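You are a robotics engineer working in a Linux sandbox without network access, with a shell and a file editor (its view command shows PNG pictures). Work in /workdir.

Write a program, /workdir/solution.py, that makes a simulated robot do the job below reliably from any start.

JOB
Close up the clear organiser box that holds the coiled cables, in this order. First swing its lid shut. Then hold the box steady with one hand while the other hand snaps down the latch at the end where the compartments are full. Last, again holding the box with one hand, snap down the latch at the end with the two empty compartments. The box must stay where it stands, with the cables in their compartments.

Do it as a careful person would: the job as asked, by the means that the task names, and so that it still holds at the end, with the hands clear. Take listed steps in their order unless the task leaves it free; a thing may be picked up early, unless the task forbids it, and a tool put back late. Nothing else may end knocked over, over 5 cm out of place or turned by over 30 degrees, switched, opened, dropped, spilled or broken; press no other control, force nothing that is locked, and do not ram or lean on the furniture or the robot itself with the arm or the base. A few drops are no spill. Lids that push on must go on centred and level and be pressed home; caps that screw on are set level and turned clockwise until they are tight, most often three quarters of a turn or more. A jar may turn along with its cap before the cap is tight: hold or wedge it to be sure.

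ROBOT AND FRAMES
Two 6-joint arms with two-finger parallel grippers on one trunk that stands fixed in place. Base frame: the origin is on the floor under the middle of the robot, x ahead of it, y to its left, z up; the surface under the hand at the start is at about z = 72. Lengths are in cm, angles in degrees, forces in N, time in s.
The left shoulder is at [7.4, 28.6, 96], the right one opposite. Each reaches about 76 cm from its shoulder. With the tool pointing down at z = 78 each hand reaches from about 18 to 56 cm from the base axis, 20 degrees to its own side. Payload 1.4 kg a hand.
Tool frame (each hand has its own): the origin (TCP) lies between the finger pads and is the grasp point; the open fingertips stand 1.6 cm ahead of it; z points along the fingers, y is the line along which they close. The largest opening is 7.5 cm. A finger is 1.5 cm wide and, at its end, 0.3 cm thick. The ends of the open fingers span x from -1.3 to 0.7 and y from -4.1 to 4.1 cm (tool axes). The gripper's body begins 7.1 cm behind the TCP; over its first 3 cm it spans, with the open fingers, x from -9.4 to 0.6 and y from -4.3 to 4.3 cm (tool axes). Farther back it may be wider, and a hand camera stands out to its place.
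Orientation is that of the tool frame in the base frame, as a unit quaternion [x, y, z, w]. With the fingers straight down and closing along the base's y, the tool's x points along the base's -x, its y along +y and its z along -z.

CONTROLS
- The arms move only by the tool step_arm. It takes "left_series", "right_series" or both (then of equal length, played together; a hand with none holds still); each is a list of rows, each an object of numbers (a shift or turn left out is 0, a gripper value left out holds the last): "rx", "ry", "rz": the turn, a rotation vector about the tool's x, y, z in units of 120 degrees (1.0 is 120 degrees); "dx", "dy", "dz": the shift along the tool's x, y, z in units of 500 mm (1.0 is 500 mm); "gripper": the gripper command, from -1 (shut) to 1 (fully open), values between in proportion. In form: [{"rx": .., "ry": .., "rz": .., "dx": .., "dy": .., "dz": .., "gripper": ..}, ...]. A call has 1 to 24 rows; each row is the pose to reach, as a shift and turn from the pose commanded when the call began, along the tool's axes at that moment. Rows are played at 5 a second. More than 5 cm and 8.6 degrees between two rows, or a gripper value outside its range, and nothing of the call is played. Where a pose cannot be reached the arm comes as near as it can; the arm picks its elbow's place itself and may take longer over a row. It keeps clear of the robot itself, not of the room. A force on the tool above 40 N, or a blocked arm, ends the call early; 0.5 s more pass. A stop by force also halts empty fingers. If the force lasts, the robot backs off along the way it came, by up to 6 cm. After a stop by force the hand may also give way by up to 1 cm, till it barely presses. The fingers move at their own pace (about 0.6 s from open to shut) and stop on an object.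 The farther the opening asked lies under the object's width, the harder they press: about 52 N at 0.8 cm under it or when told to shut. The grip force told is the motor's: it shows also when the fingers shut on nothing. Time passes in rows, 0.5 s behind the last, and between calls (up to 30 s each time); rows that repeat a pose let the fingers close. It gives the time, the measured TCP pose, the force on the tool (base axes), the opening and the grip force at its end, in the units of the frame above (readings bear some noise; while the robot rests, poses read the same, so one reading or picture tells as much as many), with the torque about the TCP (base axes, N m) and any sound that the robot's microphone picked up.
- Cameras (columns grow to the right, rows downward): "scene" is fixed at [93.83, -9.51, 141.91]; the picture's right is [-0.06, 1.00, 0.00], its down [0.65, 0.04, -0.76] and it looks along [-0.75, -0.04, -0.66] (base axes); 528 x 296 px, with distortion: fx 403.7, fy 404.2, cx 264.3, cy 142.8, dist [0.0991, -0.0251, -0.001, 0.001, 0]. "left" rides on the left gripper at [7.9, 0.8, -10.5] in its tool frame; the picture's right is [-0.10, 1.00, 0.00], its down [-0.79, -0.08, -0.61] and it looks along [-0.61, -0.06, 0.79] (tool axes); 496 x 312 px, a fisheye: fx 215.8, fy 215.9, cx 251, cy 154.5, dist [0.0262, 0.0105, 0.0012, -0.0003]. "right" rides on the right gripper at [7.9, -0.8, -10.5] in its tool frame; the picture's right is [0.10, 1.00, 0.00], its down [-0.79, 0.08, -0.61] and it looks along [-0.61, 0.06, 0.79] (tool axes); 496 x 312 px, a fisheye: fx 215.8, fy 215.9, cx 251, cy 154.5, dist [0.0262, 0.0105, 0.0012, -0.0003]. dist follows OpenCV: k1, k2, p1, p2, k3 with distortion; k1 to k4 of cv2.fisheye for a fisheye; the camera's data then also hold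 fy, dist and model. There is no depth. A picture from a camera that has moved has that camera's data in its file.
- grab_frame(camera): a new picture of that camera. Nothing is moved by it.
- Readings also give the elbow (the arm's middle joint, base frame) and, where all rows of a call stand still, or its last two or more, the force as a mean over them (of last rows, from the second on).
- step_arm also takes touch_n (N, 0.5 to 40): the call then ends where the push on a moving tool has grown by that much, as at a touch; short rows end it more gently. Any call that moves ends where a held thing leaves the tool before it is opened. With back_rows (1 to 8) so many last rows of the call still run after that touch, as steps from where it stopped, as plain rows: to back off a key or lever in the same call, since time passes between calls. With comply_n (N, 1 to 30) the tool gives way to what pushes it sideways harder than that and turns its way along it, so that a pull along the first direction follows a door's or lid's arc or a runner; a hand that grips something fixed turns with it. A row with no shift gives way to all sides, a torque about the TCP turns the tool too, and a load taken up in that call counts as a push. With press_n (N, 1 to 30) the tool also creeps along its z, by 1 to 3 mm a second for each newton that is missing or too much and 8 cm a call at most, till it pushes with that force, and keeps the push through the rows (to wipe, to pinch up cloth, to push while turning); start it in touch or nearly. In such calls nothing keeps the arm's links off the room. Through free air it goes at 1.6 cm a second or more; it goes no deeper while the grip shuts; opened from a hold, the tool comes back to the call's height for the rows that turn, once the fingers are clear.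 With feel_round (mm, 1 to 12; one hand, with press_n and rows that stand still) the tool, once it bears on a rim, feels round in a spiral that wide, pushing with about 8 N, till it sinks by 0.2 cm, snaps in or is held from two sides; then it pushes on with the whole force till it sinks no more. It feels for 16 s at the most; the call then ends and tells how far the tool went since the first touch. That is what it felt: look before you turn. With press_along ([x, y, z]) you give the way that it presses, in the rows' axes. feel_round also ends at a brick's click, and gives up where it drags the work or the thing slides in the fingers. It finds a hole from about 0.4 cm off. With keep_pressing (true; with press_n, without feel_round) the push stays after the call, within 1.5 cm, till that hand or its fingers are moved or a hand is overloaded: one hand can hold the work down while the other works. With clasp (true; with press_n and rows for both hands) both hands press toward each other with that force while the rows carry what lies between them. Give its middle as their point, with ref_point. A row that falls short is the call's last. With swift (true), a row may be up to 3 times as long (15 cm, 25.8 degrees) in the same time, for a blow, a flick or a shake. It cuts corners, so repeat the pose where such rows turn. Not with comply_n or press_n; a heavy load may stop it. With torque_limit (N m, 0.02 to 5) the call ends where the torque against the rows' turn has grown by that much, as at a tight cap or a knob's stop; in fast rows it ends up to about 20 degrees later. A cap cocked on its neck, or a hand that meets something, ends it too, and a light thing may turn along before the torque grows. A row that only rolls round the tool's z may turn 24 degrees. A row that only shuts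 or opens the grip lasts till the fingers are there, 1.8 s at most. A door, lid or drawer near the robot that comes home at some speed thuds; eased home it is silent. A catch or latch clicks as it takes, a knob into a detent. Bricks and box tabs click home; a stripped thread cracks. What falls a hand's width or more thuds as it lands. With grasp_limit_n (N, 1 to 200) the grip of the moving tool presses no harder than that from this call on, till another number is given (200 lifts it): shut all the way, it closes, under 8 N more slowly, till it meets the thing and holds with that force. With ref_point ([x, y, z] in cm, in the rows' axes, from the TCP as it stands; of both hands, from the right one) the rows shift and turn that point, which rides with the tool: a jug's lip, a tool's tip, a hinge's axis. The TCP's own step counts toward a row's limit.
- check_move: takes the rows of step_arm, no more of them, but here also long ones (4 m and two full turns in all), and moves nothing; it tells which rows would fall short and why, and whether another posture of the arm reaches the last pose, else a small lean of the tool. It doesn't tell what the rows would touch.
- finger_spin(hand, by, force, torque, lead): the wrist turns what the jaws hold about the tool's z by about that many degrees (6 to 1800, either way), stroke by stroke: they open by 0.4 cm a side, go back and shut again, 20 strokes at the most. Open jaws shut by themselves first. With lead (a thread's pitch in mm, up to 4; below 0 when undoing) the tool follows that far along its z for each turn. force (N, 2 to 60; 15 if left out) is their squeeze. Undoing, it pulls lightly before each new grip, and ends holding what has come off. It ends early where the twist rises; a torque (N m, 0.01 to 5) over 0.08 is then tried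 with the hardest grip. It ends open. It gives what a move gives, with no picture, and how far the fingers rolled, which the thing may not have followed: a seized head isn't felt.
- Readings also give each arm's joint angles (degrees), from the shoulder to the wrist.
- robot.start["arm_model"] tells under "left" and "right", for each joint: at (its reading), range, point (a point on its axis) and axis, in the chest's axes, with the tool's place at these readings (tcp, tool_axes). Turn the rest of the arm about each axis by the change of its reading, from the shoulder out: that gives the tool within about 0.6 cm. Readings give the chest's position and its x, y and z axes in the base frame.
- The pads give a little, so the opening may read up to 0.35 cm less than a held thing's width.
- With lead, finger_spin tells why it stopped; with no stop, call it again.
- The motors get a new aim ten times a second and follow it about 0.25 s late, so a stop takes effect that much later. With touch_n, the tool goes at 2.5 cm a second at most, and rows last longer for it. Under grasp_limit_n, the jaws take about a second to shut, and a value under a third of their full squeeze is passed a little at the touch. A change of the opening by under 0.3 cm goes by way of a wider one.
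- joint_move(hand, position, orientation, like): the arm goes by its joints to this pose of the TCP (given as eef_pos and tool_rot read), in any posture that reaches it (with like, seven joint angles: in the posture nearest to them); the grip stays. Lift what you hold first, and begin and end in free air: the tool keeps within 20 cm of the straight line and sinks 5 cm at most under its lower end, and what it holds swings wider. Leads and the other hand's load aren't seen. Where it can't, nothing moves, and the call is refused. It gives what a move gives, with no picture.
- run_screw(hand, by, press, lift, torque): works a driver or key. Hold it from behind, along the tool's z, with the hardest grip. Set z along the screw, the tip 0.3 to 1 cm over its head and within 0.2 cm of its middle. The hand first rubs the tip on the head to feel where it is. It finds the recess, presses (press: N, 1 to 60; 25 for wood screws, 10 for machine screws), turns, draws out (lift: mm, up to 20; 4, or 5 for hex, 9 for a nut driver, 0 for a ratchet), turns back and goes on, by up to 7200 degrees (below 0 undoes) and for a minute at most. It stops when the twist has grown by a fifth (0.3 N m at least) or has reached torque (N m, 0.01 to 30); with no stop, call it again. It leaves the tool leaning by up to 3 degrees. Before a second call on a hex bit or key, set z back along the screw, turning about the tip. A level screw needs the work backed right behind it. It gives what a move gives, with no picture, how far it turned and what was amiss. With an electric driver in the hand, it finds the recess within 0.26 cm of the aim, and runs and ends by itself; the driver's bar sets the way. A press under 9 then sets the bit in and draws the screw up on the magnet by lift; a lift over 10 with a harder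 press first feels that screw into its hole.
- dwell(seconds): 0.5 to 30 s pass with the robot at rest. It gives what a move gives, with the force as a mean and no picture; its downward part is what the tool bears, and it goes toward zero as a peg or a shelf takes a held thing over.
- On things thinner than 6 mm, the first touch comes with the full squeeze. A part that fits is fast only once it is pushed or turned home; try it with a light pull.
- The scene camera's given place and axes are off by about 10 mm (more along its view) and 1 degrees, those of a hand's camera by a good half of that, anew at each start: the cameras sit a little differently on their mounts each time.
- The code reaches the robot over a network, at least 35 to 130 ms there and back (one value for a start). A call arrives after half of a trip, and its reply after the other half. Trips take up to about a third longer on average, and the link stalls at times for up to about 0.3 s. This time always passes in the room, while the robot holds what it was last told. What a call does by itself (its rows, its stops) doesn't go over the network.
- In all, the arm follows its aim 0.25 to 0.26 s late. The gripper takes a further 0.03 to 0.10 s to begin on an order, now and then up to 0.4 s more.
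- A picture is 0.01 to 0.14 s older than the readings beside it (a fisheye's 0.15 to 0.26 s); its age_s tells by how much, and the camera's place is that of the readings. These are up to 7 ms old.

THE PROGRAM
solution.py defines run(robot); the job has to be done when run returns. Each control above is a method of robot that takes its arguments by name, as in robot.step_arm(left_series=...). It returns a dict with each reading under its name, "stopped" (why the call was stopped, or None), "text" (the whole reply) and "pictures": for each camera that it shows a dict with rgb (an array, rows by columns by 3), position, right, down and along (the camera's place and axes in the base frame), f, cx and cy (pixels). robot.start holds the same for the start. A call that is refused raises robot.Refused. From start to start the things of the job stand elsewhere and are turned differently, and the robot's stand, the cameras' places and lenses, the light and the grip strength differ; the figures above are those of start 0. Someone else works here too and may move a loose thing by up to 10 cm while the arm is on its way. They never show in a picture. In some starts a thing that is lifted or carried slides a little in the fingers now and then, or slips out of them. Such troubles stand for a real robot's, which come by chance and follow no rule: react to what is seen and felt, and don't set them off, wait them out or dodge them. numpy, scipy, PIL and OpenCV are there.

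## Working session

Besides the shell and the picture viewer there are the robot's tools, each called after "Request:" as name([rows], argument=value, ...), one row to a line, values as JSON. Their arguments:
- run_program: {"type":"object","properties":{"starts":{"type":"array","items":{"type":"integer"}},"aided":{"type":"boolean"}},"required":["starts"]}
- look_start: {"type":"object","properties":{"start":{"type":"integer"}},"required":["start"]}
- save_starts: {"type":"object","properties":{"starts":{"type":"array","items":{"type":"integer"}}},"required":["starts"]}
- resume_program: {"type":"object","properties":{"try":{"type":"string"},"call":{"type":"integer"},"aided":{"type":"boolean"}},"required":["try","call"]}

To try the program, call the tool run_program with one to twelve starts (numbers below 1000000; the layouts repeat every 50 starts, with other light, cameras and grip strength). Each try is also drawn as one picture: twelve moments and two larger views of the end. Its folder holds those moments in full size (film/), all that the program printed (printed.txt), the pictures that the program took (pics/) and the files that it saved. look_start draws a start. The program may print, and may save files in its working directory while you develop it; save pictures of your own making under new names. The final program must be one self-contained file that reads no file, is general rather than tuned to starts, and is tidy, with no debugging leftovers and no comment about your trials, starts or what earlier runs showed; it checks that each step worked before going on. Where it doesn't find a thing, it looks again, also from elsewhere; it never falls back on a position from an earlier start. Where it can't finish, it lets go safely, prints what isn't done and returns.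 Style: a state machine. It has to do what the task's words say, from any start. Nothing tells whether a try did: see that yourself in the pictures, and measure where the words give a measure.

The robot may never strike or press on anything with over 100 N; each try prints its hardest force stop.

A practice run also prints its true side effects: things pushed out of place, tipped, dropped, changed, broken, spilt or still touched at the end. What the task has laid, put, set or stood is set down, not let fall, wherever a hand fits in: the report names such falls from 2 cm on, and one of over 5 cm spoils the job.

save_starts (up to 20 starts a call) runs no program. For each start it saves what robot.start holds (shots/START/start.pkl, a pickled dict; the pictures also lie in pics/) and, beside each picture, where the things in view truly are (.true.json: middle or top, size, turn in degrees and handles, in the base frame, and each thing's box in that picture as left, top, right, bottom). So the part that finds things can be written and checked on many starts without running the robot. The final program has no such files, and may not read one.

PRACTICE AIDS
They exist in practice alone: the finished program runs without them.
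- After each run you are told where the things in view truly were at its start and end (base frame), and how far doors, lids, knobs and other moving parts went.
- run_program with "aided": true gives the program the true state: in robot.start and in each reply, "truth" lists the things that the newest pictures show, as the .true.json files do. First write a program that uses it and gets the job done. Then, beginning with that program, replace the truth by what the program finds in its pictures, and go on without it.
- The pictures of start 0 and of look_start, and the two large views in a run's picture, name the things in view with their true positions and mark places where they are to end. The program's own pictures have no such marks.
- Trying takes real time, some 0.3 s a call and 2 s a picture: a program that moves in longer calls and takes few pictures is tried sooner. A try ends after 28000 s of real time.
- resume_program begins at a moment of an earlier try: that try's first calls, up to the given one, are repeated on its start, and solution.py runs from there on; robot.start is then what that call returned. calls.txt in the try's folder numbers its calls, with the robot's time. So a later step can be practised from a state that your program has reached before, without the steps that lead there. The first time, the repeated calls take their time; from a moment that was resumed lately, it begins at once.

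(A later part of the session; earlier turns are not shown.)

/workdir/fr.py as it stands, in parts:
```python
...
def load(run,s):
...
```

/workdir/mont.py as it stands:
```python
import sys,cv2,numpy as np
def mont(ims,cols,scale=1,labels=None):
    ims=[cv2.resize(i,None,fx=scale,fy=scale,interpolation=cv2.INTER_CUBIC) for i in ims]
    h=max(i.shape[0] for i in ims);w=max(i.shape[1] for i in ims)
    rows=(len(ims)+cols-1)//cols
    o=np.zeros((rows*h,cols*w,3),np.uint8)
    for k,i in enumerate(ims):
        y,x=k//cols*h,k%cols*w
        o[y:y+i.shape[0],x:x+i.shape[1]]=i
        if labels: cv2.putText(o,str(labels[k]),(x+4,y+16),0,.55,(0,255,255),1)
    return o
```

```bash
cd /workdir; python lg.py 037_start268 full | cut -c1-200 | head -48; python pt.py 037; grep -h "END" runs/037*/log.txt; grep -h BULGE runs/037*/log.txt | cut -c1-14 | tr '\n' ' '; grep -c '!!' runs/037*/log.txt
```

```text
#### 037_start268
== prepare 15.8 [86.3, N, N] d[0. 0.] 0 p0,0,0
== survey 19.8 [86.3, N, N] d[0. 0.] 0 p0,0,0 [52.46 -7.53] -15.8 true [53.73 -8.56] -15.0 lid 86.0 full 0.74
see 7 right q 0.45 lid 84 u0.41 chg [1.36 0.79 1.66] vs true [-0.13 1.44 1.66] skew [-1.2 0. -1.9] tilt 30 e76
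step_arm 45.2 N ['heard: thud']
== shut_lid 45.2 [0, N, 88] d[0. 0.] 0 p0,0,0
press right [0, N, 88] d[0. 0.] 0 p0,0,0 [1.5 -0.04 12.81] [-0.11 -0.14 0.41]
== survey 53.5 [0, N, 88] d[0. 0.] 0 p0,0,0 [53.03 -7.53] -15.7 true [53.73 -8.56] -15.0 lid 0 full 1.24
see 11 left q 0.40 lid -0 u0.10 chg [0.88 -1.59 0.6 ] vs true [-0.08 -0.79 0.6 ] skew [-1.6 -0.7 0.9] tilt 40 e112
steps 2.2/0.19 1.8/-0.01 1.4/-0.01 1.0/0.09 0.6/-0.06 0.2/0.08 -0.2/0.41 -0.6/0.80 1.2/-0.64 [0, N, 88] d[0. 0.] 0 p0,0,0
FELT [0. 0. 0.2] at [-5.01 5.41 3.95] [-0.21 0.45 -0.91] e98 [0, N, 88] d[0.03 -0.1 ] 0 p0,-1,-1
see 12 left q 0.39 lid -0 u0.03 chg [0.07 -0.07 -0.03] vs true [-0.04 -0.76 0.77] skew [-1.3 -0.5 1.1] tilt 40 e109
== aim_at_flap 95.7 [0, N, 88] d[0.03 -0.1 ] 0 p0,-1,-1
see 13 right q 0.46 lid -0 u0.08 chg [0.3 1.63 0.14] vs true [0.22 0.93 0.14] skew [1.4 -1.5 -2.1] tilt 20 e62
press right [0, N, 88] d[0.03 -0.1 ] 0 p0,-1,-1 [-3.66 2.38 3.77] [-0.08 -0.1 -3.01]
press right [0, N, 88] d[0.03 -0.1 ] 0 p0,-1,-1 [-3.71 2.36 3.66] [0.34 0.14 -9. ]
== hold_box 107.6 [0, N, 88] d[0.03 -0.1 ] 0 p0,-1,-1 [-3.66 2.38 3.77] [-3.71 2.36 3.66] [0.34 0.14 -9. ]
step_arm 109.8 N ['heard: click']
== fold_flap 109.8 [0, N, 88] d[0.03 -0.1 ] 0 p-1,-1,-1 [-7.63 5.62 1.61]
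press left [0, N, 88] d[0.03 -0.1 ] 0 p-1,-1,-2 [-7.53 5.67 1.61] [0.88 -0.18 -0.64] hold [-3.86 2.43 3.67] [-0.52 -0.15 -8.66]
press left [0, N, 88] d[0.03 -0.1 ] 0 p-1,-1,-2 [-7.46 5.69 1.5 ] [2.11 -0.47 -1.2 ] hold [-3.91 2.45 3.65] [-1.22 -0.2 -8.57]
press left [0, N, 88] d[0.03 -0.1 ] 0 p-1,-1,-2 [-7.38 5.71 1.47] [3.01 -0.55 -1.23] hold [-3.96 2.46 3.64] [-1.69 -0.07 -8.86]
press left [0, N, 88] d[0.03 -0.1 ] 0 p-1,-1,-2 [-7.3 5.74 1.46] [3.77 -0.61 -1.6 ] hold [-4.07 2.45 3.62] [-2.48 -0.21 -8.61]
step_arm 114.7 N ['heard: click']
press left [0, N, 88] d[0.03 -0.1 ] 0 p-1,-1,-2 [-6.92 5.92 1.43] [3.64 -0.4 -0.84] hold [-4.1 2.44 3.61] [-3.09 -0.16 -8.71]
press left [0, N, 88] d[0.03 -0.1 ] 0 p-1,-1,-2 [-7.05 5.81 1.4 ] [-0.03 0.25 0.02] hold [-3.73 2.31 3.67] [0.02 -0.03 -8.59]
press left [0, N, 88] d[0.03 -0.1 ] 0 p-1,-1,-2 [-7.08 5.78 1.4 ] [-0.19 0.2 0.24]
press right [0, N, 88] d[0.03 -0.1 ] 0 p-1,-1,-2 [-3.66 2.4 3.92] [0.16 0.11 -0.74]
== snap_flap 125.3 [0, N, 88] d[0.03 -0.1 ] 0 p-1,-1,-2
see 14 right q 0.47 lid -0 u0.08 chg [0.49 1. 0.29] vs true [0.39 0.3 0.29] skew [1. -1. -2.5] tilt 20 e72
BULGE 0.30 cam [-8.85 9.31 20.41] [0, 0, 88] d[0.03 -0.1 ] 0 p-1,-1,-2
== check_latch 135.1 [0, 0, 88] d[0.03 -0.1 ] 0 p-1,-1,-2 {-1: 88, 1: 0} 0
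see 15 left q 0.45 lid -0 u0.06 chg [-0.22 -0.51 0.51] vs true [0.16 -0.2 0.51] skew [-4.2 0.9 0.9] tilt 40 e69
steps 2.2/0.16 1.8/0.03 1.4/0.28 1.0/-0.21 0.6/0.07 0.2/0.18 -0.2/0.35 -0.6/0.70 -1.0/1.02 1.0/-0.02 [0, 0, 88] d[0.03 -0.1 ] 0 p-1,-1,-2
FELT [0. 0. 0.02] at [-4.96 -5.45 3.77] [0.1 -0.17 -2.81] e57 [0, 0, 88] d[0.03 -0.1 ] 0 p-1,-2,-2
see 16 left q 0.45 lid -0 u0.07 chg [-0.18 -0.58 0.05] vs true [-0.03 -0.77 0.59] skew [-3.3 0.3 1.3] tilt 40 e68
== aim_at_flap 169.1 [0, 0, 88] d[0.03 -0.1 ] 0 p-1,-2,-2
see 17 right q 0.40 lid -0 u0.06 chg [0.24 0.72 -0.18] vs true [0.41 0.51 -0.18] skew [2.8 -0.7 -1.3] tilt 20 e55
press right [0, 0, 88] d[0.03 -0.1 ] 0 p-1,-2,-2 [3.51 -5.87 4. ] [-0.23 -0.1 -3.06]
press right [0, 0, 88] d[0.03 -0.1 ] 0 p-1,-2,-2 [3.52 -5.9 3.89] [0.17 0.19 -8.55]
== hold_box 180.3 [0, 0, 88] d[0.03 -0.1 ] 0 p-1,-2,-2 [3.51 -5.87 4. ] [3.52 -5.9 3.89] [0.17 0.19 -8.55]
step_arm 182.5 N ['heard: click']
== fold_flap 183.5 [0, 0, 16.0] d[0.03 -0.1 ] 0 p-1,-2,-2 [-7.72 -5.68 1.57]
press left [0, 0, 15.9] d[0.03 -0.1 ] 0 p-1,-2,-2 [-7.44 -5.44 1.6 ] [0.44 0.4 -0.85] hold [3.47 -5.87 3.9 ] [-0.64 0.01 -8.31]
press left [0, 0, 15.7] d[0.03 -0.1 ] 0 p-1,-2,-2 [-7.33 -5.44 1.7 ] [1.77 -0.03 -0.92] hold [3.34 -5.8 3.85] [-1.32 -0.12 -8.08]
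press left [0, 0, 15.4] d[0.03 -0.1 ] 0 p-1,-2,-2 [-7.3 -5.43 1.7 ] [3.03 -0.34 -1.08] hold [3.27 -5.81 3.83] [-2. -0.12 -8.03]
press left [0, 0, 12.9] d[0.03 -0.1 ] 0 p-1,-2,-2 [-7.24 -5.43 1.66] [3.8 -0.4 -1.49] hold [3.2 -5.81 3.84] [-2.71 -0.24 -7.97]
step_arm 188.6 N ['heard: click']
037/252 l t35 e102 fold 16.0 z1.52 | first z1.63 | last 13° u-7.16 dv+0.17 z1.47 F4.3,-2.4 | n 5 OK slide 0.0
037/252 l t40 e115 fold 28.2 z1.73 | first z2.06 | last 16° u-6.90 dv+0.04 z2.03 F2.5,-1.7 | n 3 OK slide 0.0
037/253 l t40 e119 fold 88.0 z1.58 | first z1.59 | last 88° u-6.89 dv+0.34 z1.52 F3.4,-1.1 | n 4 FAIL slide 0.0
037/253 l t30 e111 fold 16.0 z1.72 | first z1.94 | last 13° u-6.96 dv+0.19 z1.69 F3.2,-1.8 | n 4 OK slide 0.0
037/256 l t30 e125 fold 88.0 z1.53 | first z1.59 | last 88° u-6.94 dv+0.26 z1.47 F5.9,-3.5 | n 6 FAIL slide 0.0
037/256 l t25 e126 fold 16.0 z1.47 | first z1.71 | last 15° u-7.13 dv+0.12 z1.46 F4.2,-2.5 | n 5 OK slide 0.0
037/260 l t40 e117 fold 16.0 z1.43 | first z1.49 | last 14° u-7.27 dv+0.32 z1.41 F4.0,-2.1 | n 5 OK slide 0.1
037/260 l t30 e99 fold 16.0 z1.69 | first z1.81 | last 15° u-7.27 dv+0.16 z1.65 F3.8,-3.0 | n 4 OK slide 0.0
037/261 l t30 e124 fold 16.0 z1.63 | first z1.67 | last 15° u-7.43 dv+0.18 z1.55 F2.5,-1.5 | n 3 OK slide 0.0
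037/261 l t30 e128 fold 16.0 z1.53 | first z1.56 | last 13° u-7.44 dv+0.34 z1.56 F6.3,-4.5 | n 6 OK slide 0.0
037/264 r t30 e118 fold 15.2 z1.79 | first z1.88 | last 15° u-7.40 dv+0.04 z1.87 F4.1,-3.7 | n 3 OK slide 0.0
037/264 r t30 e91 fold 0.0 z1.55 | first z1.73 | last -0° u-6.99 dv-0.19 z1.47 F6.1,-3.7 | n 6 OK slide 0.1
037/268 l t40 e109 fold None z1.61 | first z1.61 | last -1° u-6.92 dv+0.30 z1.43 F3.6,-0.8 | n 5 FAIL slide 0.0
037/268 l t40 e68 fold 16.0 z1.57 | first z1.60 | last 13° u-7.24 dv+0.25 z1.66 F3.8,-1.5 | n 5 OK slide 0.0
037/271 l t30 e104 fold 16.0 z1.51 | first z1.55 | last 14° u-7.31 dv+0.19 z1.53 F4.5,-2.6 | n 5 OK slide 0.1
037/271 l t25 e100 fold 16.0 z1.46 | first z1.48 | last 15° u-7.44 dv+0.08 z1.45 F3.9,-1.5 | n 5 OK slide 0.0
037/273 l t35 e112 fold 16.0 z1.76 | first z1.73 | last 15° u-7.42 dv+0.12 z1.73 F2.1,-1.0 | n 3 OK slide 0.0
037/273 l t30 e105 fold 16.0 z1.51 | first z1.80 | last 12° u-7.07 dv+0.16 z1.49 F3.1,-2.2 | n 4 OK slide 0.0
037/275 l t35 e98 fold 16.0 z1.43 | first z1.48 | last 14° u-7.49 dv+0.29 z1.49 F3.8,-2.0 | n 4 OK slide 0.0
037/275 l t35 e94 fold 13.9 z1.91 | first z1.97 | last 15° u-7.45 dv+0.04 z1.97 F2.3,-2.1 | n 2 OK slide 0.0
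037/277 l t30 e116 fold 16.0 z1.52 | first z1.59 | last 15° u-7.54 dv+0.14 z1.51 F3.7,-2.4 | n 4 OK slide 0.1
037/277 l t35 e80 fold 16.0 z1.54 | first z1.62 | last 15° u-7.39 dv-0.02 z1.69 F3.3,-1.6 | n 4 OK slide 0.1
037/280 l t35 e100 fold 88.0 z1.66 | first z1.51 | last 88° u-7.01 dv+0.33 z1.52 F3.0,-1.0 | n 4 FAIL slide 0.0
037/280 l t40 e114 fold 16.0 z1.74 | first z1.79 | last 15° u-7.32 dv+0.12 z1.76 F3.2,-2.4 | n 3 OK slide 0.0
END 209.6 [-0.0, 0.0, 0.0] d[0.19 0.05] 0 p-3,-3,-4
END 210.5 [-0.0, 0.0, 0.0] d[ 0.24 -0.14] 1 p0,-8,-3
END 208.5 [-0.0, 0.0, 0.0] d[ 0.12 -0.07] 0 p0,-2,-4
END 217.4 [-0.0, 0.0, 0.0] d[ 0.37 -0.21] 1 p0,-8,-4
END 219.1 [-0.0, 0.0, 0.0] d[ 0.24 -0.14] 0 p0,-5,-24
END 214.0 [-0.0, 0.0, 0.0] d[ 0.31 -0.06] 0 p-2,-10,-9
END 209.7 [-0.0, 0.0, 0.0] d[ 0.03 -0.1 ] 0 p-1,-2,-5
END 199.9 [-0.0, 0.0, 0.0] d[0.29 0.08] 0 p-2,-9,-7
END 208.8 [-0.0, 0.0, 0.0] d[ 0.32 -0.01] 1 p-2,-3,-9
END 206.6 [-0.0, 0.0, 0.0] d[ 0.32 -0.02] 0 p-2,-4,-3
END 202.7 [-0.0, 0.0, 0.0] d[ 0.15 -0.17] 0 p0,-10,-2
END 197.0 [-0.0, 0.0, 0.0] d[0. 0.] 0 p-1,-1,-2
   BULGE 0.25     BULGE 0.30     BULGE 0.37     BULGE 0.20     BULGE 0.32     BULGE 0.30     BULGE 0.30     BULGE 0.81     BULGE 0.32     BULGE 0.30     BULGE 0.35     BULGE 0.30     BULGE 0.30     BULGE 0.30     BULGE 0.30     BULGE 0.28     BULGE 0.25     BULGE 0.28     BULGE 0.30     BULGE 0.31     BULGE 0.35     BULGE 0.33     BULGE 0.25     BULGE 0.40     BULGE 0.30  runs/037_start252/log.txt:0
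runs/037_start253/log.txt:0
runs/037_start256/log.txt:0
runs/037_start260/log.txt:0
runs/037_start261/log.txt:0
runs/037_start264/log.txt:0
runs/037_start268/log.txt:0
runs/037_start271/log.txt:0
runs/037_start273/log.txt:0
runs/037_start275/log.txt:0
runs/037_start277/log.txt:0
runs/037_start280/log.txt:0
```

```bash
cd /workdir && cat pl.sh; sh pl.sh 037_start261; grep -h "at the start" runs/*/printed.txt 2>/dev/null | head -3; ls runs/037_start268 runs/037_start268/film; python - <<'E'
import json,glob
for s in sorted(glob.glob('shots/*'),key=lambda x:int(x.split('/')[1])):
    o={}
    for f in glob.glob(s+'/pics/*.true.json'):
        d=json.load(open(f))
        T=d if isinstance(d,list) else d.get('things',d)
        for t in T:
            if isinstance(t,dict) and 'latch' in t.get('name',''):o[t['name'][:1]]=t.get('now')
    print(s[6:],o,end='; ')
E
```

```text
for r in runs/$1*/; do echo $r; grep -E "^==|FELT|press|steps" $r/log.txt | sed -E 's/^ +//' | awk '{n=$1=="=="?$2:$1 substr($2,1,1); match($0,/ p[-0-9,]*/); p=substr($0,RSTART+2,RLENGTH-2); match($0,/d\[[^]]*\]/); d=substr($0,RSTART,RLENGTH); gsub(/ +/," ",d); if(p!=last||d!=ld)printf "%s %s %s; ",n,p,(d!=ld?d:""); last=p;ld=d}'; echo; done
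runs/037_start261/
prepare  d[0. 0.]; survey 0,0,0 ; FELT[ 0,-1,0 ; fold_flap 0,-2,0 ; pressl 0,-2,-1 ; FELT[ 0,-3,-2 d[ 0.24 -0.14]; pressr 0,-4,-2 ; pressl 0,-4,-21 ; pressl 0,-5,-23 ; pressl 0,-5,-24 ; 
runs/037_start268:
calls.txt
film
film.png
log.txt
pics
printed.txt
snap_000_left_prepare.pkl
snap_001_left_prepare.pkl
snap_002_right_prepare.pkl
snap_003_right_prepare.pkl
snap_004_left_survey.pkl
snap_005_right_survey.pkl
snap_006_scene_survey.pkl
snap_007_right_shut_lid.pkl
snap_008_left_survey.pkl
snap_009_right_survey.pkl
snap_010_scene_survey.pkl
snap_011_left_aim_at_flap.pkl
snap_012_left_aim_at_flap.pkl
snap_013_right_hold_box.pkl
snap_014_right_check_latch.pkl
snap_015_left_aim_at_flap.pkl
snap_016_left_aim_at_flap.pkl
snap_017_right_hold_box.pkl
snap_018_right_check_latch.pkl
solution.py

runs/037_start268/film:
00_0s.png
01_17s.png
02_30s.png
03_51s.png
04_70s.png
05_90s.png
06_105s.png
07_124s.png
08_143s.png
09_168s.png
10_188s.png
11_210s.png
0 {}; 1 {'l': 88.0, 'r': 88.0}; 2 {}; 3 {}; 4 {}; 5 {}; 6 {}; 7 {}; 8 {}; 9 {}; 10 {}; 11 {}; 12 {'l': 88.0, 'r': 88.0}; 13 {}; 14 {}; 15 {}; 16 {}; 17 {}; 18 {}; 19 {}; 20 {}; 21 {}; 22 {}; 23 {}; 24 {}; 25 {}; 26 {}; 27 {}; 28 {}; 29 {}; 30 {}; 31 {}; 32 {}; 33 {}; 34 {'l': 88.0}; 35 {}; 36 {}; 37 {}; 38 {}; 39 {}; 51 {'l': 88.0, 'r': 88.0}; 63 {}; 84 {}; 87 {}; 113 {}; 134 {}; 137 {}; 187 {}; 
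```

```bash
cd /workdir && python lg.py 037_start261 full | cut -c1-170 | tail -24; grep -B3 -A6 "BULGE 0.81" runs/037*/log.txt | cut -c1-220
```

```text
FELT [0. -0. 0.01] at [-4.88 -5.59 3.76] [-0.85 0.45 -1.62] e119 [0, 0, 88] d[0.24 -0.14] 0 p0,-3,-2
see 16 left q 0.44 lid -0 u0.05 chg [0.46 -0.62 -0.08] vs true [0.08 -1.71 1.13] skew [-0.9 -3.3 0.2] tilt 30 e128
== aim_at_flap 176.8 [0, 0, 88] d[0.24 -0.14] 0 p0,-3,-2
see 17 right q 0.45 lid -0 u-0.01 chg [0.24 2.9 0.26] vs true [-0.18 1.81 0.26] skew [2.6 -5. 0.1] tilt 25 e58
press right [0, 0, 88] d[0.24 -0.14] 0 p0,-3,-2 [3.81 -6.02 4.07] [-0.24 -0.26 -2.92]
press right [0, 0, 88] d[0.24 -0.14] 0 p0,-4,-2 [3.71 -6.14 3.89] [-0.25 -0.4 -7.1 ]
== hold_box 188.6 [0, 0, 88] d[0.24 -0.14] 0 p0,-4,-2 [3.81 -6.02 4.07] [3.71 -6.14 3.89] [-0.25 -0.4 -7.1 ]
step_arm 190.8 N ['heard: click']
== fold_flap 190.8 [0, 0, 16.0] d[0.24 -0.14] 0 p0,-4,-2 [-7.78 -5.7 1.53]
press left [0, 0, 15.9] d[0.24 -0.14] 0 p0,-4,-21 [-7.65 -5.6 1.56] [1.92 -0.37 -1.61] hold [3.59 -6.01 3.9 ] [-0.74 -0.37 -7.31]
press left [0, 0, 15.6] d[0.24 -0.14] 0 p0,-4,-21 [-7.6 -5.44 1.54] [2.58 -0.48 -1.29] hold [3.49 -5.97 3.88] [-1.33 -0.39 -7.3 ]
press left [0, 0, 15.0] d[0.24 -0.14] 0 p0,-4,-21 [-7.56 -5.4 1.54] [3.95 -0.87 -2.53] hold [3.41 -6.03 3.87] [-2.03 -0.45 -7.21]
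press left [0, 0, 14.8] d[0.24 -0.14] 0 p0,-4,-21 [-7.53 -5.37 1.54] [5.55 -1.4 -4.14] hold [3.37 -6. 3.86] [-2.58 -0.4 -7.35]
press left [0, 0, 12.8] d[0.24 -0.14] 0 p0,-5,-23 [-7.44 -5.36 1.56] [6.31 -1.52 -4.53] hold [3.18 -6.02 3.81] [-2.94 -0.19 -7.62]
step_arm 197.2 N ['heard: click']
press left [0, 0, 0] d[0.24 -0.14] 0 p0,-5,-24 [-7.08 -5.27 1.59] [5.96 -1.23 -3.71] hold [2.97 -6.04 3.79] [-2.94 0.26 -8.47]
press left [0, 0, 0] d[0.24 -0.14] 0 p0,-5,-24 [-7.25 -5.48 1.51] [-0.29 0.65 0.99] hold [3.4 -6.22 3.87] [0.52 0.18 -8.01]
press left [0, 0, 0] d[0.24 -0.14] 0 p0,-5,-24 [-7.34 -5.56 1.48] [-0.14 0.27 0.55]
press right [0, 0, 0] d[0.24 -0.14] 0 p0,-5,-24 [3.49 -6.12 4.27] [0.33 0.41 -1.2 ]
== snap_flap 208.3 [0, 0, 0] d[0.24 -0.14] 0 p0,-5,-24
see 18 right q 0.49 lid -0 u0.02 chg [-0.34 2.45 0.67] vs true [-0.75 1.36 0.67] skew [1.6 -6.1 -0.1] tilt 20 e81
BULGE 0.35 cam [-6.5 0.5 21.9] [0, 0, 0] d[0.24 -0.14] 0 p0,-5,-24
== check_latch 219.1 [0, 0, 0] d[0.24 -0.14] 0 p0,-5,-24 {1: 0, -1: 0} 0
END 219.1 [0, 0, 0] d[0.24 -0.14] 0 p0,-5,-24
runs/037_start260/log.txt-     press right [-0.0, 0.0, -0.0] d[ 0.37 -0.21] 1 p0,-8,-4 [ 2.76 -6.25  3.75] [-0.12 -0.12 -0.24]
runs/037_start260/log.txt-== snap_flap 197.7 [-0.0, 0.0, 0.0] d[ 0.37 -0.21] 1 p0,-8,-4
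runs/037_start260/log.txt-   see 18 right q 0.47 lid 0 u0.02 chg [-0.58  1.17  0.52] vs true [-0.88  0.82  0.52] skew [ 1.  -3.3 -0.5] tilt 40 e113
runs/037_start260/log.txt:   BULGE 0.81 cam [-6.5  -7.36 21.57] [-0.0, 0.0, 0.0] d[ 0.37 -0.21] 1 p0,-8,-4
runs/037_start260/log.txt-== check_latch 207.7 [-0.0, 0.0, 0.0] d[ 0.37 -0.21] 1 p0,-8,-4 {1: 0.0} 2
runs/037_start260/log.txt-   see 19 right q 0.42 lid -0 u0.06 chg [ 0.07  0.29 -0.25] vs true [-0.81  1.11 -0.25] skew [-0.6 -6.  -1.5] tilt 20 e95
runs/037_start260/log.txt-   BULGE 0.32 cam [ -6.5  -15.43  19.06] [-0.0, 0.0, 0.0] d[ 0.37 -0.21] 1 p0,-8,-4
runs/037_start260/log.txt-== check_latch 217.4 [-0.0, 0.0, 0.0] d[ 0.37 -0.21] 1 p0,-8,-4 {1: 0.0, -1: 0.0} 0
runs/037_start260/log.txt-END 217.4 [-0.0, 0.0, 0.0] d[ 0.37 -0.21] 1 p0,-8,-4
```

Request:
run_program(starts=[237,269,282,251,266,288], aided=true)

```text
start 237: the program ran to its end; ended at 430 s after 282 calls; force stops 0; side effects: coil plug c was pushed out of place; coil plug c was pushed out of place; picture: runs/038_start237/film.png
truly, at the start (base frame, cm): organiser box lid middle [66.1, 2.3, 81.3], turned to 86.4 degrees (shut 0.0, open 200.0); clear organiser box middle [59.4, 4.1, 73.3], turned -105.0 degrees; coiled ivory cable small plug middle [52.9, 5.9, 75.2], turned 136.0 degrees; front left coiled white cable wide plug middle [56.8, 12.1, 73.4], turned 14.0 degrees; coiled ivory cable middle [56.4, 5.1, 72.8]; front left coiled white cable middle [58.3, 11.2, 72.7]; front left coiled white cable small plug middle [60.1, 12.8, 73.4], turned 21.0 degrees; coiled ivory cable wide plug middle [58.1, 3.7, 73.5], turned -174.0 degrees; right bench drawer middle [31.5, -24.2, 59.3], slid to 0.0 (shut 0.0, open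 36.0)
truly, at the end (base frame, cm): organiser box lid middle [61.7, 2.0, 75.6], turned to 2.5 degrees (shut 0.0, open 200.0); clear organiser box middle [61.5, 2.1, 73.3], turned -119.0 degrees; right bench drawer middle [31.5, -24.2, 59.3], slid to 0.0 (shut 0.0, open 36.0)
truly, parts that move: organiser box lid turns from 0 (shut) to 200 (open) degrees: 86.4 at the start, 2.2 to 86.4 on the way, 2.5 at the end; right bench drawer slides from 0 (shut) to 360 (open) mm: 0 at the start, 0 to 0 on the way, 0 at the end; left bench drawer slides from 0 (shut) to 360 (open) mm: 0 at the start, 0 to 0 on the way, 0 at the end; left organiser box latch turns from 0 (shut) to 110 (open) degrees: 88 at the start, 10.4 to 88 on the way, 16 at the end; right organiser box latch turns from 0 (shut) to 110 (open) degrees: 88 at the start, 87.8 to 88 on the way, 87.8 at the end
Setback: the latch has not snapped
Setback: the latch has not snapped
Setback: the latch has not snapped
Setback: the latch has not snapped
Not done: snap the full end's latch, snap the empty end's latch

start 269: the program ran to its end; ended at 493 s after 326 calls; force stops 0; side effects: coil plug c was pushed out of place; picture: runs/038_start269/film.png
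truly, at the start (base frame, cm): organiser box lid middle [74.0, -5.6, 81.3], turned to 86.2 degrees (shut 0.0, open 200.0); clear organiser box middle [67.3, -3.8, 73.3], turned -105.0 degrees; right bench drawer middle [31.5, -24.2, 59.3], slid to 0.0 (shut 0.0, open 36.0)
truly, at the end (base frame, cm): organiser box lid middle [70.0, -5.4, 75.3], turned to -0.0 degrees (shut 0.0, open 200.0); clear organiser box middle [69.8, -5.3, 73.3], turned -112.0 degrees; right organiser box latch middle [61.8, -8.2, 74.4], turned to 0.0 degrees (shut 0.0, open 110.0); right white pillow middle [22.9, -73.2, 79.4]; red cable middle [69.0, -44.5, 72.2]
truly, parts that move: organiser box lid turns from 0 (shut) to 200 (open) degrees: 86.2 at the start, -0 to 86.2 on the way, -0 at the end; right bench drawer slides from 0 (shut) to 360 (open) mm: 0 at the start, 0 to 0 on the way, 0 at the end; socket switch turns from -7 (shut) to 7 (open) degrees: -7 at the start, -7 to -7 on the way, -7 at the end; right organiser box latch turns from 0 (shut) to 110 (open) degrees: 88 at the start, 0 to 99.7 on the way, 0 at the end; left bench drawer slides from 0 (shut) to 360 (open) mm: 0 at the start, 0 to 0 on the way, 0 at the end; left organiser box latch turns from 0 (shut) to 110 (open) degrees: 88 at the start, -0 to 88 on the way, 0 at the end
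Setback: the latch has not snapped
Setback: the holding hand has missed the lid
Setback: the right fingertip stays 2.7 cm off its place
Setback: the right arm would have to stretch too far
Setback: it found no way there; nothing moved
Setback: the right arm would have to stretch too far
Setback: the right arm would have to stretch too far
The box is closed up.

start 282: the program ran to its end; ended at 201 s after 129 calls; force stops 0; side effects: none; picture: runs/038_start282/film.png
truly, at the start (base frame, cm): organiser box lid middle [55.2, 13.3, 81.3], turned to 86.3 degrees (shut 0.0, open 200.0); clear organiser box middle [48.4, 15.1, 73.3], turned -105.0 degrees; coiled ivory cable small plug middle [43.0, 15.7, 73.6], turned 160.0 degrees; front left coiled white cable wide plug middle [45.9, 22.8, 73.4], turned 18.0 degrees; coiled ivory cable middle [45.4, 16.1, 72.7]; coiled ivory cable wide plug middle [47.0, 15.3, 73.3], turned -166.0 degrees; front left coiled white cable middle [47.4, 22.0, 72.7]; front left coiled white cable small plug middle [49.2, 23.7, 73.4], turned 19.0 degrees; back middle coiled white cable wide plug middle [50.2, 14.3, 73.3], turned 23.0 degrees; back left coiled white cable small plug middle [52.2, 22.7, 73.5], turned 109.0 degrees; back left coiled white cable wide plug middle [53.0, 19.1, 73.6], turned 113.0 degrees; back middle coiled white cable middle [51.8, 13.9, 72.7]; back middle coiled white cable small plug middle [53.2, 15.8, 73.4], turned 27.0 degrees; back left coiled white cable middle [53.6, 21.0, 72.7]
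truly, at the end (base frame, cm): organiser box lid middle [48.6, 15.0, 75.3], turned to -0.0 degrees (shut 0.0, open 200.0); clear organiser box middle [48.4, 15.1, 73.3], turned -105.0 degrees; right organiser box latch middle [40.8, 11.3, 74.4], turned to 0.0 degrees (shut 0.0, open 110.0); front left coiled white cable wide plug middle [45.8, 22.7, 73.4], turned 21.0 degrees; front left coiled white cable small plug middle [49.2, 23.7, 73.4], turned 19.0 degrees; front left coiled white cable middle [47.4, 22.0, 72.7]; back left coiled white cable small plug middle [52.1, 22.8, 73.4], turned 109.0 degrees; coiled ivory cable small plug middle [43.0, 15.6, 73.5], turned 161.0 degrees; coiled ivory cable middle [45.4, 16.0, 72.7]; back left coiled white cable middle [53.6, 21.0, 72.7]; back left coiled white cable wide plug middle [53.0, 19.2, 73.5], turned 114.0 degrees; coiled ivory cable wide plug middle [47.0, 15.3, 73.3], turned -165.0 degrees; right white pillow middle [19.4, -69.7, 79.4]; back middle coiled white cable wide plug middle [50.2, 14.2, 73.3], turned 24.0 degrees; back middle coiled white cable small plug middle [53.3, 15.8, 73.3], turned 25.0 degrees; red cable middle [65.5, -41.0, 72.2]
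truly, parts that move: organiser box lid turns from 0 (shut) to 200 (open) degrees: 86.3 at the start, -0 to 86.3 on the way, -0 at the end; right bench drawer slides from 0 (shut) to 360 (open) mm: 0 at the start, 0 to 0 on the way, 0 at the end; left organiser box latch turns from 0 (shut) to 110 (open) degrees: 88 at the start, -0 to 88 on the way, 0 at the end; left bench drawer slides from 0 (shut) to 360 (open) mm: 0 at the start, 0 to 0 on the way, 0 at the end; right organiser box latch turns from 0 (shut) to 110 (open) degrees: 94.3 at the start, -0 to 94.3 on the way, 0 at the end
The box is closed up.

start 251: the program ran to its end; ended at 181 s after 116 calls; force stops 0; side effects: none; picture: runs/038_start251/film.png
truly, at the start (base frame, cm): organiser box lid middle [53.4, 14.6, 81.3], turned to 79.8 degrees (shut 0.0, open 200.0); clear organiser box middle [47.4, 16.2, 73.3], turned -105.0 degrees; left organiser box latch middle [53.3, 20.4, 88.5], turned to 88.0 degrees (shut 0.0, open 110.0); right organiser box latch middle [50.4, 9.6, 88.5], turned to 88.0 degrees (shut 0.0, open 110.0); coiled ivory cable small plug middle [41.9, 16.7, 73.6], turned 160.0 degrees; red cable middle [65.5, -41.0, 72.2]; right bench drawer middle [28.0, -20.7, 59.3], slid to 0.0 (shut 0.0, open 36.0); front left coiled white cable wide plug middle [44.7, 23.9, 73.4], turned 15.0 degrees; coiled ivory cable middle [44.4, 17.1, 72.8]; coiled ivory cable wide plug middle [45.9, 16.3, 73.4], turned -165.0 degrees; front left coiled white cable middle [46.4, 23.1, 72.7]; front left coiled white cable small plug middle [48.2, 24.8, 73.4], turned 18.0 degrees; back middle coiled white cable wide plug middle [49.2, 15.2, 73.4], turned 25.0 degrees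; back left coiled white cable small plug middle [50.9, 23.4, 73.5], turned 121.0 degrees; back left coiled white cable wide plug middle [52.2, 20.3, 74.1], turned 117.0 degrees; back middle coiled white cable middle [50.8, 15.0, 72.7]
truly, at the end (base frame, cm): organiser box lid middle [47.5, 16.1, 75.3], turned to -0.0 degrees (shut 0.0, open 200.0); clear organiser box middle [47.3, 16.2, 73.3], turned -104.0 degrees; right organiser box latch middle [39.7, 12.3, 74.4], turned to 0.0 degrees (shut 0.0, open 110.0); front left coiled white cable wide plug middle [44.7, 23.9, 73.4], turned 17.0 degrees; front left coiled white cable small plug middle [48.1, 24.8, 73.4], turned 16.0 degrees; front left coiled white cable middle [46.3, 23.2, 72.7]; back left coiled white cable small plug middle [50.8, 23.5, 73.4], turned 119.0 degrees; coiled ivory cable small plug middle [41.9, 16.7, 73.6], turned 161.0 degrees; coiled ivory cable middle [44.3, 17.0, 72.7]; back left coiled white cable wide plug middle [52.2, 20.3, 73.8], turned 120.0 degrees; back left coiled white cable middle [52.4, 22.0, 72.7]; coiled ivory cable wide plug middle [45.9, 16.3, 73.4], turned -164.0 degrees; back middle coiled white cable wide plug middle [49.1, 15.2, 73.4], turned 26.0 degrees; back middle coiled white cable small plug middle [52.2, 16.9, 73.6], turned 25.0 degrees; back middle coiled white cable middle [50.7, 15.0, 72.7]; right white pillow middle [19.4, -69.7, 79.4]
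truly, parts that move: organiser box lid turns from 0 (shut) to 200 (open) degrees: 79.8 at the start, -0 to 79.8 on the way, -0 at the end; left organiser box latch turns from 0 (shut) to 110 (open) degrees: 88 at the start, -0 to 88 on the way, 0 at the end; right organiser box latch turns from 0 (shut) to 110 (open) degrees: 88 at the start, -0 to 88 on the way, 0 at the end; right bench drawer slides from 0 (shut) to 360 (open) mm: 0 at the start, 0 to 0 on the way, 0 at the end; left bench drawer slides from 0 (shut) to 360 (open) mm: 0 at the start, 0 to 0 on the way, 0 at the end
The box is closed up.

start 266: the program ran to its end; ended at 195 s after 130 calls; force stops 0; side effects: none; picture: runs/038_start266/film.png
truly, at the start (base frame, cm): organiser box lid middle [69.0, -0.5, 81.3], turned to 86.5 degrees (shut 0.0, open 200.0); clear organiser box middle [62.2, 1.3, 73.3], turned -105.0 degrees; coiled ivory cable small plug middle [56.7, 1.7, 73.5], turned 163.0 degrees; right bench drawer middle [28.0, -20.7, 59.3], slid to 0.0 (shut 0.0, open 36.0); front left coiled white cable wide plug middle [59.6, 8.9, 73.4], turned 18.0 degrees
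truly, at the end (base frame, cm): organiser box lid middle [62.5, 1.3, 75.3], turned to -0.0 degrees (shut 0.0, open 200.0); clear organiser box middle [62.3, 1.3, 73.3], turned -105.0 degrees; right organiser box latch middle [54.7, -2.4, 74.4], turned to 0.0 degrees (shut 0.0, open 110.0); right white pillow middle [19.4, -69.7, 79.4]; red cable middle [65.5, -41.0, 72.2]; red cable small plug middle [71.2, -42.8, 72.7], turned 160.0 degrees
truly, parts that move: organiser box lid turns from 0 (shut) to 200 (open) degrees: 86.5 at the start, -0 to 86.5 on the way, -0 at the end; right bench drawer slides from 0 (shut) to 360 (open) mm: 0 at the start, 0 to 0 on the way, 0 at the end; left organiser box latch turns from 0 (shut) to 110 (open) degrees: 88 at the start, -0 to 88 on the way, 0 at the end; left bench drawer slides from 0 (shut) to 360 (open) mm: 0 at the start, 0 to 0 on the way, 0 at the end; right organiser box latch turns from 0 (shut) to 110 (open) degrees: 88 at the start, -0 to 88 on the way, 0 at the end
The box is closed up.

start 288: the program ran to its end; ended at 206 s after 134 calls; force stops 0; side effects: none; picture: runs/038_start288/film.png
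truly, at the start (base frame, cm): organiser box lid middle [56.4, -14.1, 81.3], turned to 86.3 degrees (shut 0.0, open 200.0); clear organiser box middle [49.7, -12.4, 73.3], turned -105.0 degrees; coiled ivory cable small plug middle [44.3, -11.8, 73.5], turned 160.0 degrees; coiled ivory cable wide plug middle [48.3, -12.2, 73.3], turned -166.0 degrees; coiled ivory cable middle [46.7, -11.4, 72.7]; front left coiled white cable wide plug middle [47.1, -4.7, 73.4], turned 19.0 degrees; back middle coiled white cable wide plug middle [51.5, -13.3, 73.4], turned 27.0 degrees; front left coiled white cable middle [48.7, -5.4, 72.7]; front left coiled white cable small plug middle [50.5, -3.7, 73.4], turned 18.0 degrees; back middle coiled white cable middle [53.1, -13.5, 72.7]; back middle coiled white cable small plug middle [54.5, -11.6, 73.5], turned 28.0 degrees; back left coiled white cable small plug middle [53.4, -4.8, 73.5], turned 112.0 degrees; back left coiled white cable wide plug middle [54.3, -8.3, 73.4], turned 113.0 degrees; back left coiled white cable middle [54.9, -6.5, 72.7]; right bench drawer middle [28.0, -27.8, 59.3], slid to 0.0 (shut 0.0, open 36.0)
truly, at the end (base frame, cm): organiser box lid middle [50.0, -12.6, 75.3], turned to -0.0 degrees (shut 0.0, open 200.0); clear organiser box middle [49.8, -12.5, 73.3], turned -105.0 degrees; left organiser box latch middle [45.0, -5.5, 74.4], turned to 0.0 degrees (shut 0.0, open 110.0); coiled ivory cable small plug middle [44.4, -12.0, 73.5], turned 161.0 degrees; coiled ivory cable wide plug middle [48.4, -12.3, 73.3], turned -166.0 degrees; back middle coiled white cable wide plug middle [51.7, -13.5, 73.4], turned 29.0 degrees; coiled ivory cable middle [46.9, -11.5, 72.7]; back middle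 coiled white cable middle [53.2, -13.5, 72.7]; red cable middle [65.5, -48.0, 72.2]; back middle coiled white cable small plug middle [54.8, -11.8, 73.4], turned 23.0 degrees; back left coiled white cable wide plug middle [54.5, -8.4, 73.4], turned 114.0 degrees; front left coiled white cable wide plug middle [47.3, -4.9, 73.4], turned 20.0 degrees; front left coiled white cable middle [48.8, -5.5, 72.7]; right white pillow middle [19.4, -76.8, 79.4]
truly, parts that move: organiser box lid turns from 0 (shut) to 200 (open) degrees: 86.3 at the start, -0 to 86.3 on the way, -0 at the end; right bench drawer slides from 0 (shut) to 360 (open) mm: 0 at the start, 0 to 0 on the way, 0 at the end; right organiser box latch turns from 0 (shut) to 110 (open) degrees: 88 at the start, -0 to 88 on the way, 0 at the end; left organiser box latch turns from 0 (shut) to 110 (open) degrees: 0 at the start, 0 to 0 on the way, 0 at the end
The box is closed up.
```

```bash
cd /workdir && python lg.py 038_start269 full | cut -c1-180 | head -75
```

```text
#### 038_start269
== prepare 16.1 [86.2, N, N] d[0. 0.] 0 p
== survey 19.8 [86.2, N, N] d[0. 0.] 0 p [65.54 -5.19] -15.9 true [67.53 -3.86] -15.0 lid 86.0 full 0.43
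see 7 right q 0.50 lid 84 u0.63 chg [1.65 2.15 1.97] vs true [0.1 0.33 1.97] skew [5.5 -0.8 -0.2] tilt 60 e74
== shut_lid 35.7 [86.2, N, 88] d[0. 0.] 0 p0,0,0
see 8 right q 0.35 lid 85 u0.54 chg [0.38 0.12 0.87] vs true [0.48 0.44 0.87] skew [6.2 -1. -0.5] tilt 60 e82
step_arm 51.9 N ['heard: thud']
== shut_lid 51.9 [0, N, 99.7] d[0.91 0.46] 3 p0,1,2
press right [0, N, 99.7] d[0.91 0.46] 3 p0,1,2 [1.7 -8.37 12.67] [-0.33 -0.11 0.14]
== survey 60.0 [0, N, 99.7] d[0.91 0.46] 3 p0,1,2 [66.61 -4.8 ] -13.9 true [68.53 -3.65] -12.0 lid 0 full 0.75
see 12 left q 0.37 lid -0 u0.03 chg [1.91 1.15 1.62] vs true [0.31 -0.44 1.62] skew [-1.6 -2.2 -0.7] tilt 55 e67
== aim_at_flap 79.5 [0, 88, 99.7] d[0.91 0.46] 3 p0,1,2
see 13 left q 0.46 lid -0 u0.04 chg [-0.04 0.03 1.39] vs true [0.27 -0.4 1.39] skew [-2.1 -4.1 0.3] tilt 50 e64
steps 2.2/0.29 1.8/0.20 1.4/-0.06 1.0/-0.23 0.6/0.18 0.2/0.01 -0.2/0.37 -0.6/0.74 1.1/0.31 [0, 88, 99.7] d[0.91 0.46] 3 p0,1,2
FELT [0. -0. 0.14] at [-4.76 5.28 3.89] [-3. 1.33 1.31] e63 [0, 88, 99.7] d[0.91 0.46] 3 p0,1,1
see 14 left q 0.39 lid -0 u0.02 chg [-0.12 -0.52 -0.15] vs true [0.13 -0.92 1.39] skew [-2. -4.4 -0.1] tilt 50 e80
== aim_at_flap 107.9 [0, 88, 99.7] d[0.91 0.46] 3 p0,1,1
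see 15 right q 0.41 lid -0 u0.09 chg [-1.02 0.81 1.71] vs true [-0.73 0.44 1.71] skew [2.8 -4.4 0.1] tilt 40 e53
press right [0, 88, 99.7] d[0.91 0.46] 3 p0,1,1 [-3.8 -0.68 3.31] [0.11 0.19 -1.96]
press right [0, 88, 99.7] d[0.91 0.46] 3 p0,1,1 [-3.85 -0.73 3.21] [0.05 0.1 -5.26]
== hold_box 119.3 [0, 88, 99.7] d[0.91 0.46] 3 p0,1,1 [-3.8 -0.68 3.31] [-3.85 -0.73 3.21] [0.05 0.1 -5.26]
step_arm 121.4 N ['heard: click']
== fold_flap 123.8 [0, 15.3, 99.7] d[0.91 0.46] 3 p0,0,1 [-7.49 5.61 1.8 ]
press left [0, 16.0, 99.7] d[0.91 0.46] 3 p0,0,1 [-7.45 5.71 1.98] [2.12 -0.68 -1.85] hold [-3.9 -0.69 3.18] [-1.2 -0.39 -4.72]
press left [0, 15.8, 99.7] d[1.01 0.49] 3 p0,-1,0 [-7.37 5.67 1.91] [4.28 -1.14 -3.37] hold [-3.93 -0.67 3.11] [-2.03 -0.66 -4.57]
press left [0, 15.5, 99.7] d[1.04 0.39] 3 p0,-2,0 [-7.28 5.69 1.9 ] [6.25 -1.58 -4.87] hold [-3.96 -0.69 3.11] [-2.29 -0.25 -4.91]
press left [0, 15.4, 99.6] d[1.18 0.22] 2 p-1,-6,-3 [-7.04 5.64 1.88] [6.54 -1.43 -4.88] hold [-3.89 -0.76 3.06] [-3.27 -0.34 -4.65]
press left [0, 15.5, 99.6] d[1.31 0.15] 2 p-2,-7,-4 [-6.85 5.67 1.9 ] [8.13 -1.73 -6.14] hold [-3.83 -0.83 3.02] [-3.91 -0.58 -4.24]
press left [0, 15.4, 99.6] d[1.58 -0.09] 0 p-3,-10,-6 [-6.55 5.71 1.91] [8.69 -1.72 -6.67] hold [-3.72 -0.97 3.04] [-3.98 -0.36 -4.33]
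press left [0, 15.4, 99.6] d[1.75 -0.36] -1 p-4,-13,-9 [-6.14 5.63 1.91] [9.09 -1.53 -7.21] hold [-3.56 -1.13 3.05] [-3.94 -0.13 -4.57]
press left [0, 15.5, 99.6] d[1.75 -0.36] -1 p-4,-13,-9 [-6.18 5.49 1.99] [0.45 0.04 -0.54] hold [-3.33 -1.2 3.18] [-1.61 -0.4 -4.35]
press left [0, 15.6, 99.6] d[1.75 -0.37] -2 p-4,-13,-9 [-6.18 5.46 2.03] [0.05 0.01 -0.05]
press right [0, 15.9, 99.6] d[1.85 -0.34] -1 p-5,-13,-10 [-3.09 -1.25 3.5 ] [-0.4 -0.12 -0.25]
== snap_flap 141.3 [0, 16.0, 99.6] d[1.85 -0.34] -1 p-4,-14,-14
see 16 left q 0.47 lid -0 u0.08 chg [0.96 -0.58 1.56] vs true [0.32 -0.14 1.56] skew [-0.5 -3.3 -4.5] tilt 50 e70
BULGE 0.70 cam [-9.17 10.14 17.78] [0, 16.0, 99.6] d[1.85 -0.34] -1 p-4,-14,-14
!! the latch has not snapped
== check_latch 151.5 [0, 16.0, 99.6] d[1.85 -0.34] -1 p-4,-14,-14 {-1: 88} 1
== prepare 151.5 [0, 16.0, 99.6] d[1.85 -0.34] -1 p-4,-14,-14
== survey 155.8 [0, 16.0, 99.6] d[1.85 -0.34] -1 p-4,-14,-14 [68.49 -5.98] -16.3 true [69.23 -4.67] -16.0 lid 0 full 1.08
see 20 left q 0.42 lid -0 u0 chg [0.83 1.09 1.38] vs true [0.49 -0.39 1.38] skew [-2.1 -3.7 -2.6] tilt 50 e80
steps 2.2/0.29 1.8/0.23 1.4/-0.04 1.0/0.04 0.6/-0.05 0.2/-0.04 -0.2/0.36 -0.6/0.71 1.1/0.21 [0, 16.0, 99.6] d[1.85 -0.34] -1 p-4,-14,-14
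FELT [0. 0. 0.11] at [-4.87 5.48 3.86] [-1.46 0.61 0.42] e58 [0, 16.0, 99.6] d[1.85 -0.34] -1 p-4,-14,-14
see 21 left q 0.39 lid -0 u0.01 chg [-0.08 -0.23 0.02] vs true [0.4 -0.61 1.52] skew [-1.9 -4.1 -2.4] tilt 50 e76
== aim_at_flap 191.4 [0, 16.0, 99.6] d[1.85 -0.34] -1 p-4,-14,-14
see 22 right q 0.40 lid -0 u0 chg [0.1 1.81 3.1 ] vs true [0.6 1.42 3.1 ] skew [2.9 -5.1 -1.7] tilt 45 e42
press right [0, 16.0, 99.6] d[1.85 -0.34] -1 p-4,-14,-14 [-4.23 -1.08 2.17] [-0.3 -0.51 -0.02]
!! the holding hand has missed the lid
== hold_box 203.0 [0, 16.0, 99.6] d[1.85 -0.34] -1 p-4,-14,-14 [-3. 0. 3.25] [-4.23 -1.08 2.17] [-0.3 -0.51 -0.02]
== prepare 203.0 [0, 16.0, 99.6] d[1.85 -0.34] -1 p-4,-14,-14
press left [0, 16.0, 99.6] d[1.85 -0.34] -1 p-4,-14,-14 [-8.33 5.53 5.33] [0.22 -0.15 -0.25]
press right [0, 16.0, 99.6] d[1.95 -0.31] -1 p-5,-15,-15 [-4.21 -1. 2.33] [0.17 0.14 -0.27]
== survey 216.3 [0, 16.0, 99.6] d[1.95 -0.31] -1 p-5,-15,-15 [67.46 -6.25] -16.5 true [69.33 -4.67] -16.0 lid 0 full 1.52
see 26 left q 0.40 lid -0 u0.02 chg [1.88 1.92 1.79] vs true [0.53 -0.13 1.79] skew [-0.2 -2.9 -1.8] tilt 55 e56
== aim_at_flap 234.8 [0, 16.0, 99.6] d[1.95 -0.31] -1 p-5,-15,-15
see 27 left q 0.38 lid 0 u0.04 chg [0.11 -0.04 1.1 ] vs true [0.64 -0.17 1.1 ] skew [-2. -3.4 -2.7] tilt 45 e58
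steps 2.2/0.27 1.8/0.18 1.4/-0.20 1.0/0.42 0.6/-0.29 0.2/0.20 -0.2/0.55 -0.6/0.96 1.4/0.60 [0, 16.0, 99.6] d[1.95 -0.31] -1 p-5,-15,-15
FELT [0. 0. 0.36] at [-4.95 5.46 4.11] [-2.07 0.5 0.46] e56 [0, 16.0, 99.6] d[2.07 -0.39] -2 p-6,-20,-18
see 28 left q 0.40 lid -0 u0.02 chg [0.04 -0.43 -0.08] vs true [0.57 -0.53 1.39] skew [-1.5 -3.4 -3. ] tilt 45 e73
== aim_at_flap 260.4 [0, 16.0, 99.6] d[2.07 -0.39] -2 p-6,-20,-18
see 29 right q 0.39 lid -0 u0.01 chg [-1.18 0.84 1.61] vs true [-0.66 0.74 1.61] skew [2.8 -4.1 -2.2] tilt 45 e50
!! the right fingertip stays 2.7 cm off its place
== hold_box 268.1 [0, 16.0, 99.6] d[2.07 -0.39] -2 p-6,-20,-18 [-3. 0. 3.25] [-1.94 0.34 7.17] [3.4 4.07 -6.54]
== prepare 268.1 [0, 16.0, 99.6] d[2.07 -0.39] -2 p-6,-20,-18
press left [0, 16.0, 99.6] d[2.07 -0.39] -2 p-6,-20,-18 [-9.61 6.25 3.57] [0.89 -0.36 -0.23]
press right [0, 16.0, 99.6] d[2.07 -0.39] -2 p-6,-20,-18 [-1.98 0.5 7.17] [0.3 0.37 -0.72]
!! the right arm would have to stretch too far
== survey 270.4 [0, 16.0, 99.6] d[2.07 -0.39] -2 p-6,-20,-18 [69.9 -5.01] -16.5 true [69.43 -4.77] -17.0 lid 0 full 1.52
== prepare 270.4 [0, 16.0, 99.6] d[2.07 -0.39] -2 p-6,-20,-18
press left [0, 16.0, 99.6] d[2.07 -0.39] -2 p-6,-20,-18 [-9.63 6.25 3.52] [-0.05 0. 0.07]
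!! it found no way there; nothing moved
== survey 271.4 [0, 16.0, 99.6] d[2.07 -0.39] -2 p-6,-20,-18 [69.9 -5.01] -16.5 true [69.43 -4.77] -17.0 lid 0 full 1.52
== prepare 271.4 [0, 16.0, 99.6] d[2.07 -0.39] -2 p-6,-20,-18
press left [0, 16.0, 99.6] d[2.07 -0.39] -2 p-6,-20,-18 [-9.61 6.29 3.57] [-0.19 -0.01 0.04]
press right [0, 16.0, 99.6] d[2.07 -0.39] -2 p-6,-20,-18 [-1.99 0.51 7.19] [0.1 0.1 -0.11]
```

```bash
cd /workdir && cat show.py; ls runs/038_start237/*.pkl | head -14; python show.py 038_start237 4,5,7,11 2 1.6
```

```text
import sys,glob,pickle
from mont import *
run=sys.argv[1];sel=sys.argv[2].split(',') if len(sys.argv)>2 and sys.argv[2]!='all' else None
cols=int(sys.argv[3]) if len(sys.argv)>3 else 3;sc=float(sys.argv[4]) if len(sys.argv)>4 else 1
fs=sorted(glob.glob(f'runs/{run}/snap_*.pkl',recursive=True))
if sel: fs=[f for f in fs if str(int(f.split('snap_')[1][:3])) in sel]
ims=[(255*(pickle.load(open(f,'rb'))['pic']['rgb'][:,:,::-1]/255.)**.75).astype(np.uint8) for f in fs]
cv2.imwrite('v/a.png',mont(ims,cols,sc,[f.split('/')[1][:3]+' '+f.split('snap_')[1][:-4] for f in fs]))
runs/038_start237/snap_000_left_prepare.pkl
runs/038_start237/snap_001_left_prepare.pkl
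runs/038_start237/snap_002_right_prepare.pkl
runs/038_start237/snap_003_right_prepare.pkl
runs/038_start237/snap_004_left_survey.pkl
runs/038_start237/snap_005_right_survey.pkl
runs/038_start237/snap_006_scene_survey.pkl
runs/038_start237/snap_007_left_shut_lid.pkl
runs/038_start237/snap_008_left_shut_lid.pkl
runs/038_start237/snap_009_left_survey.pkl
runs/038_start237/snap_010_right_survey.pkl
runs/038_start237/snap_011_scene_survey.pkl
runs/038_start237/snap_012_left_aim_at_flap.pkl
runs/038_start237/snap_013_left_aim_at_flap.pkl
```

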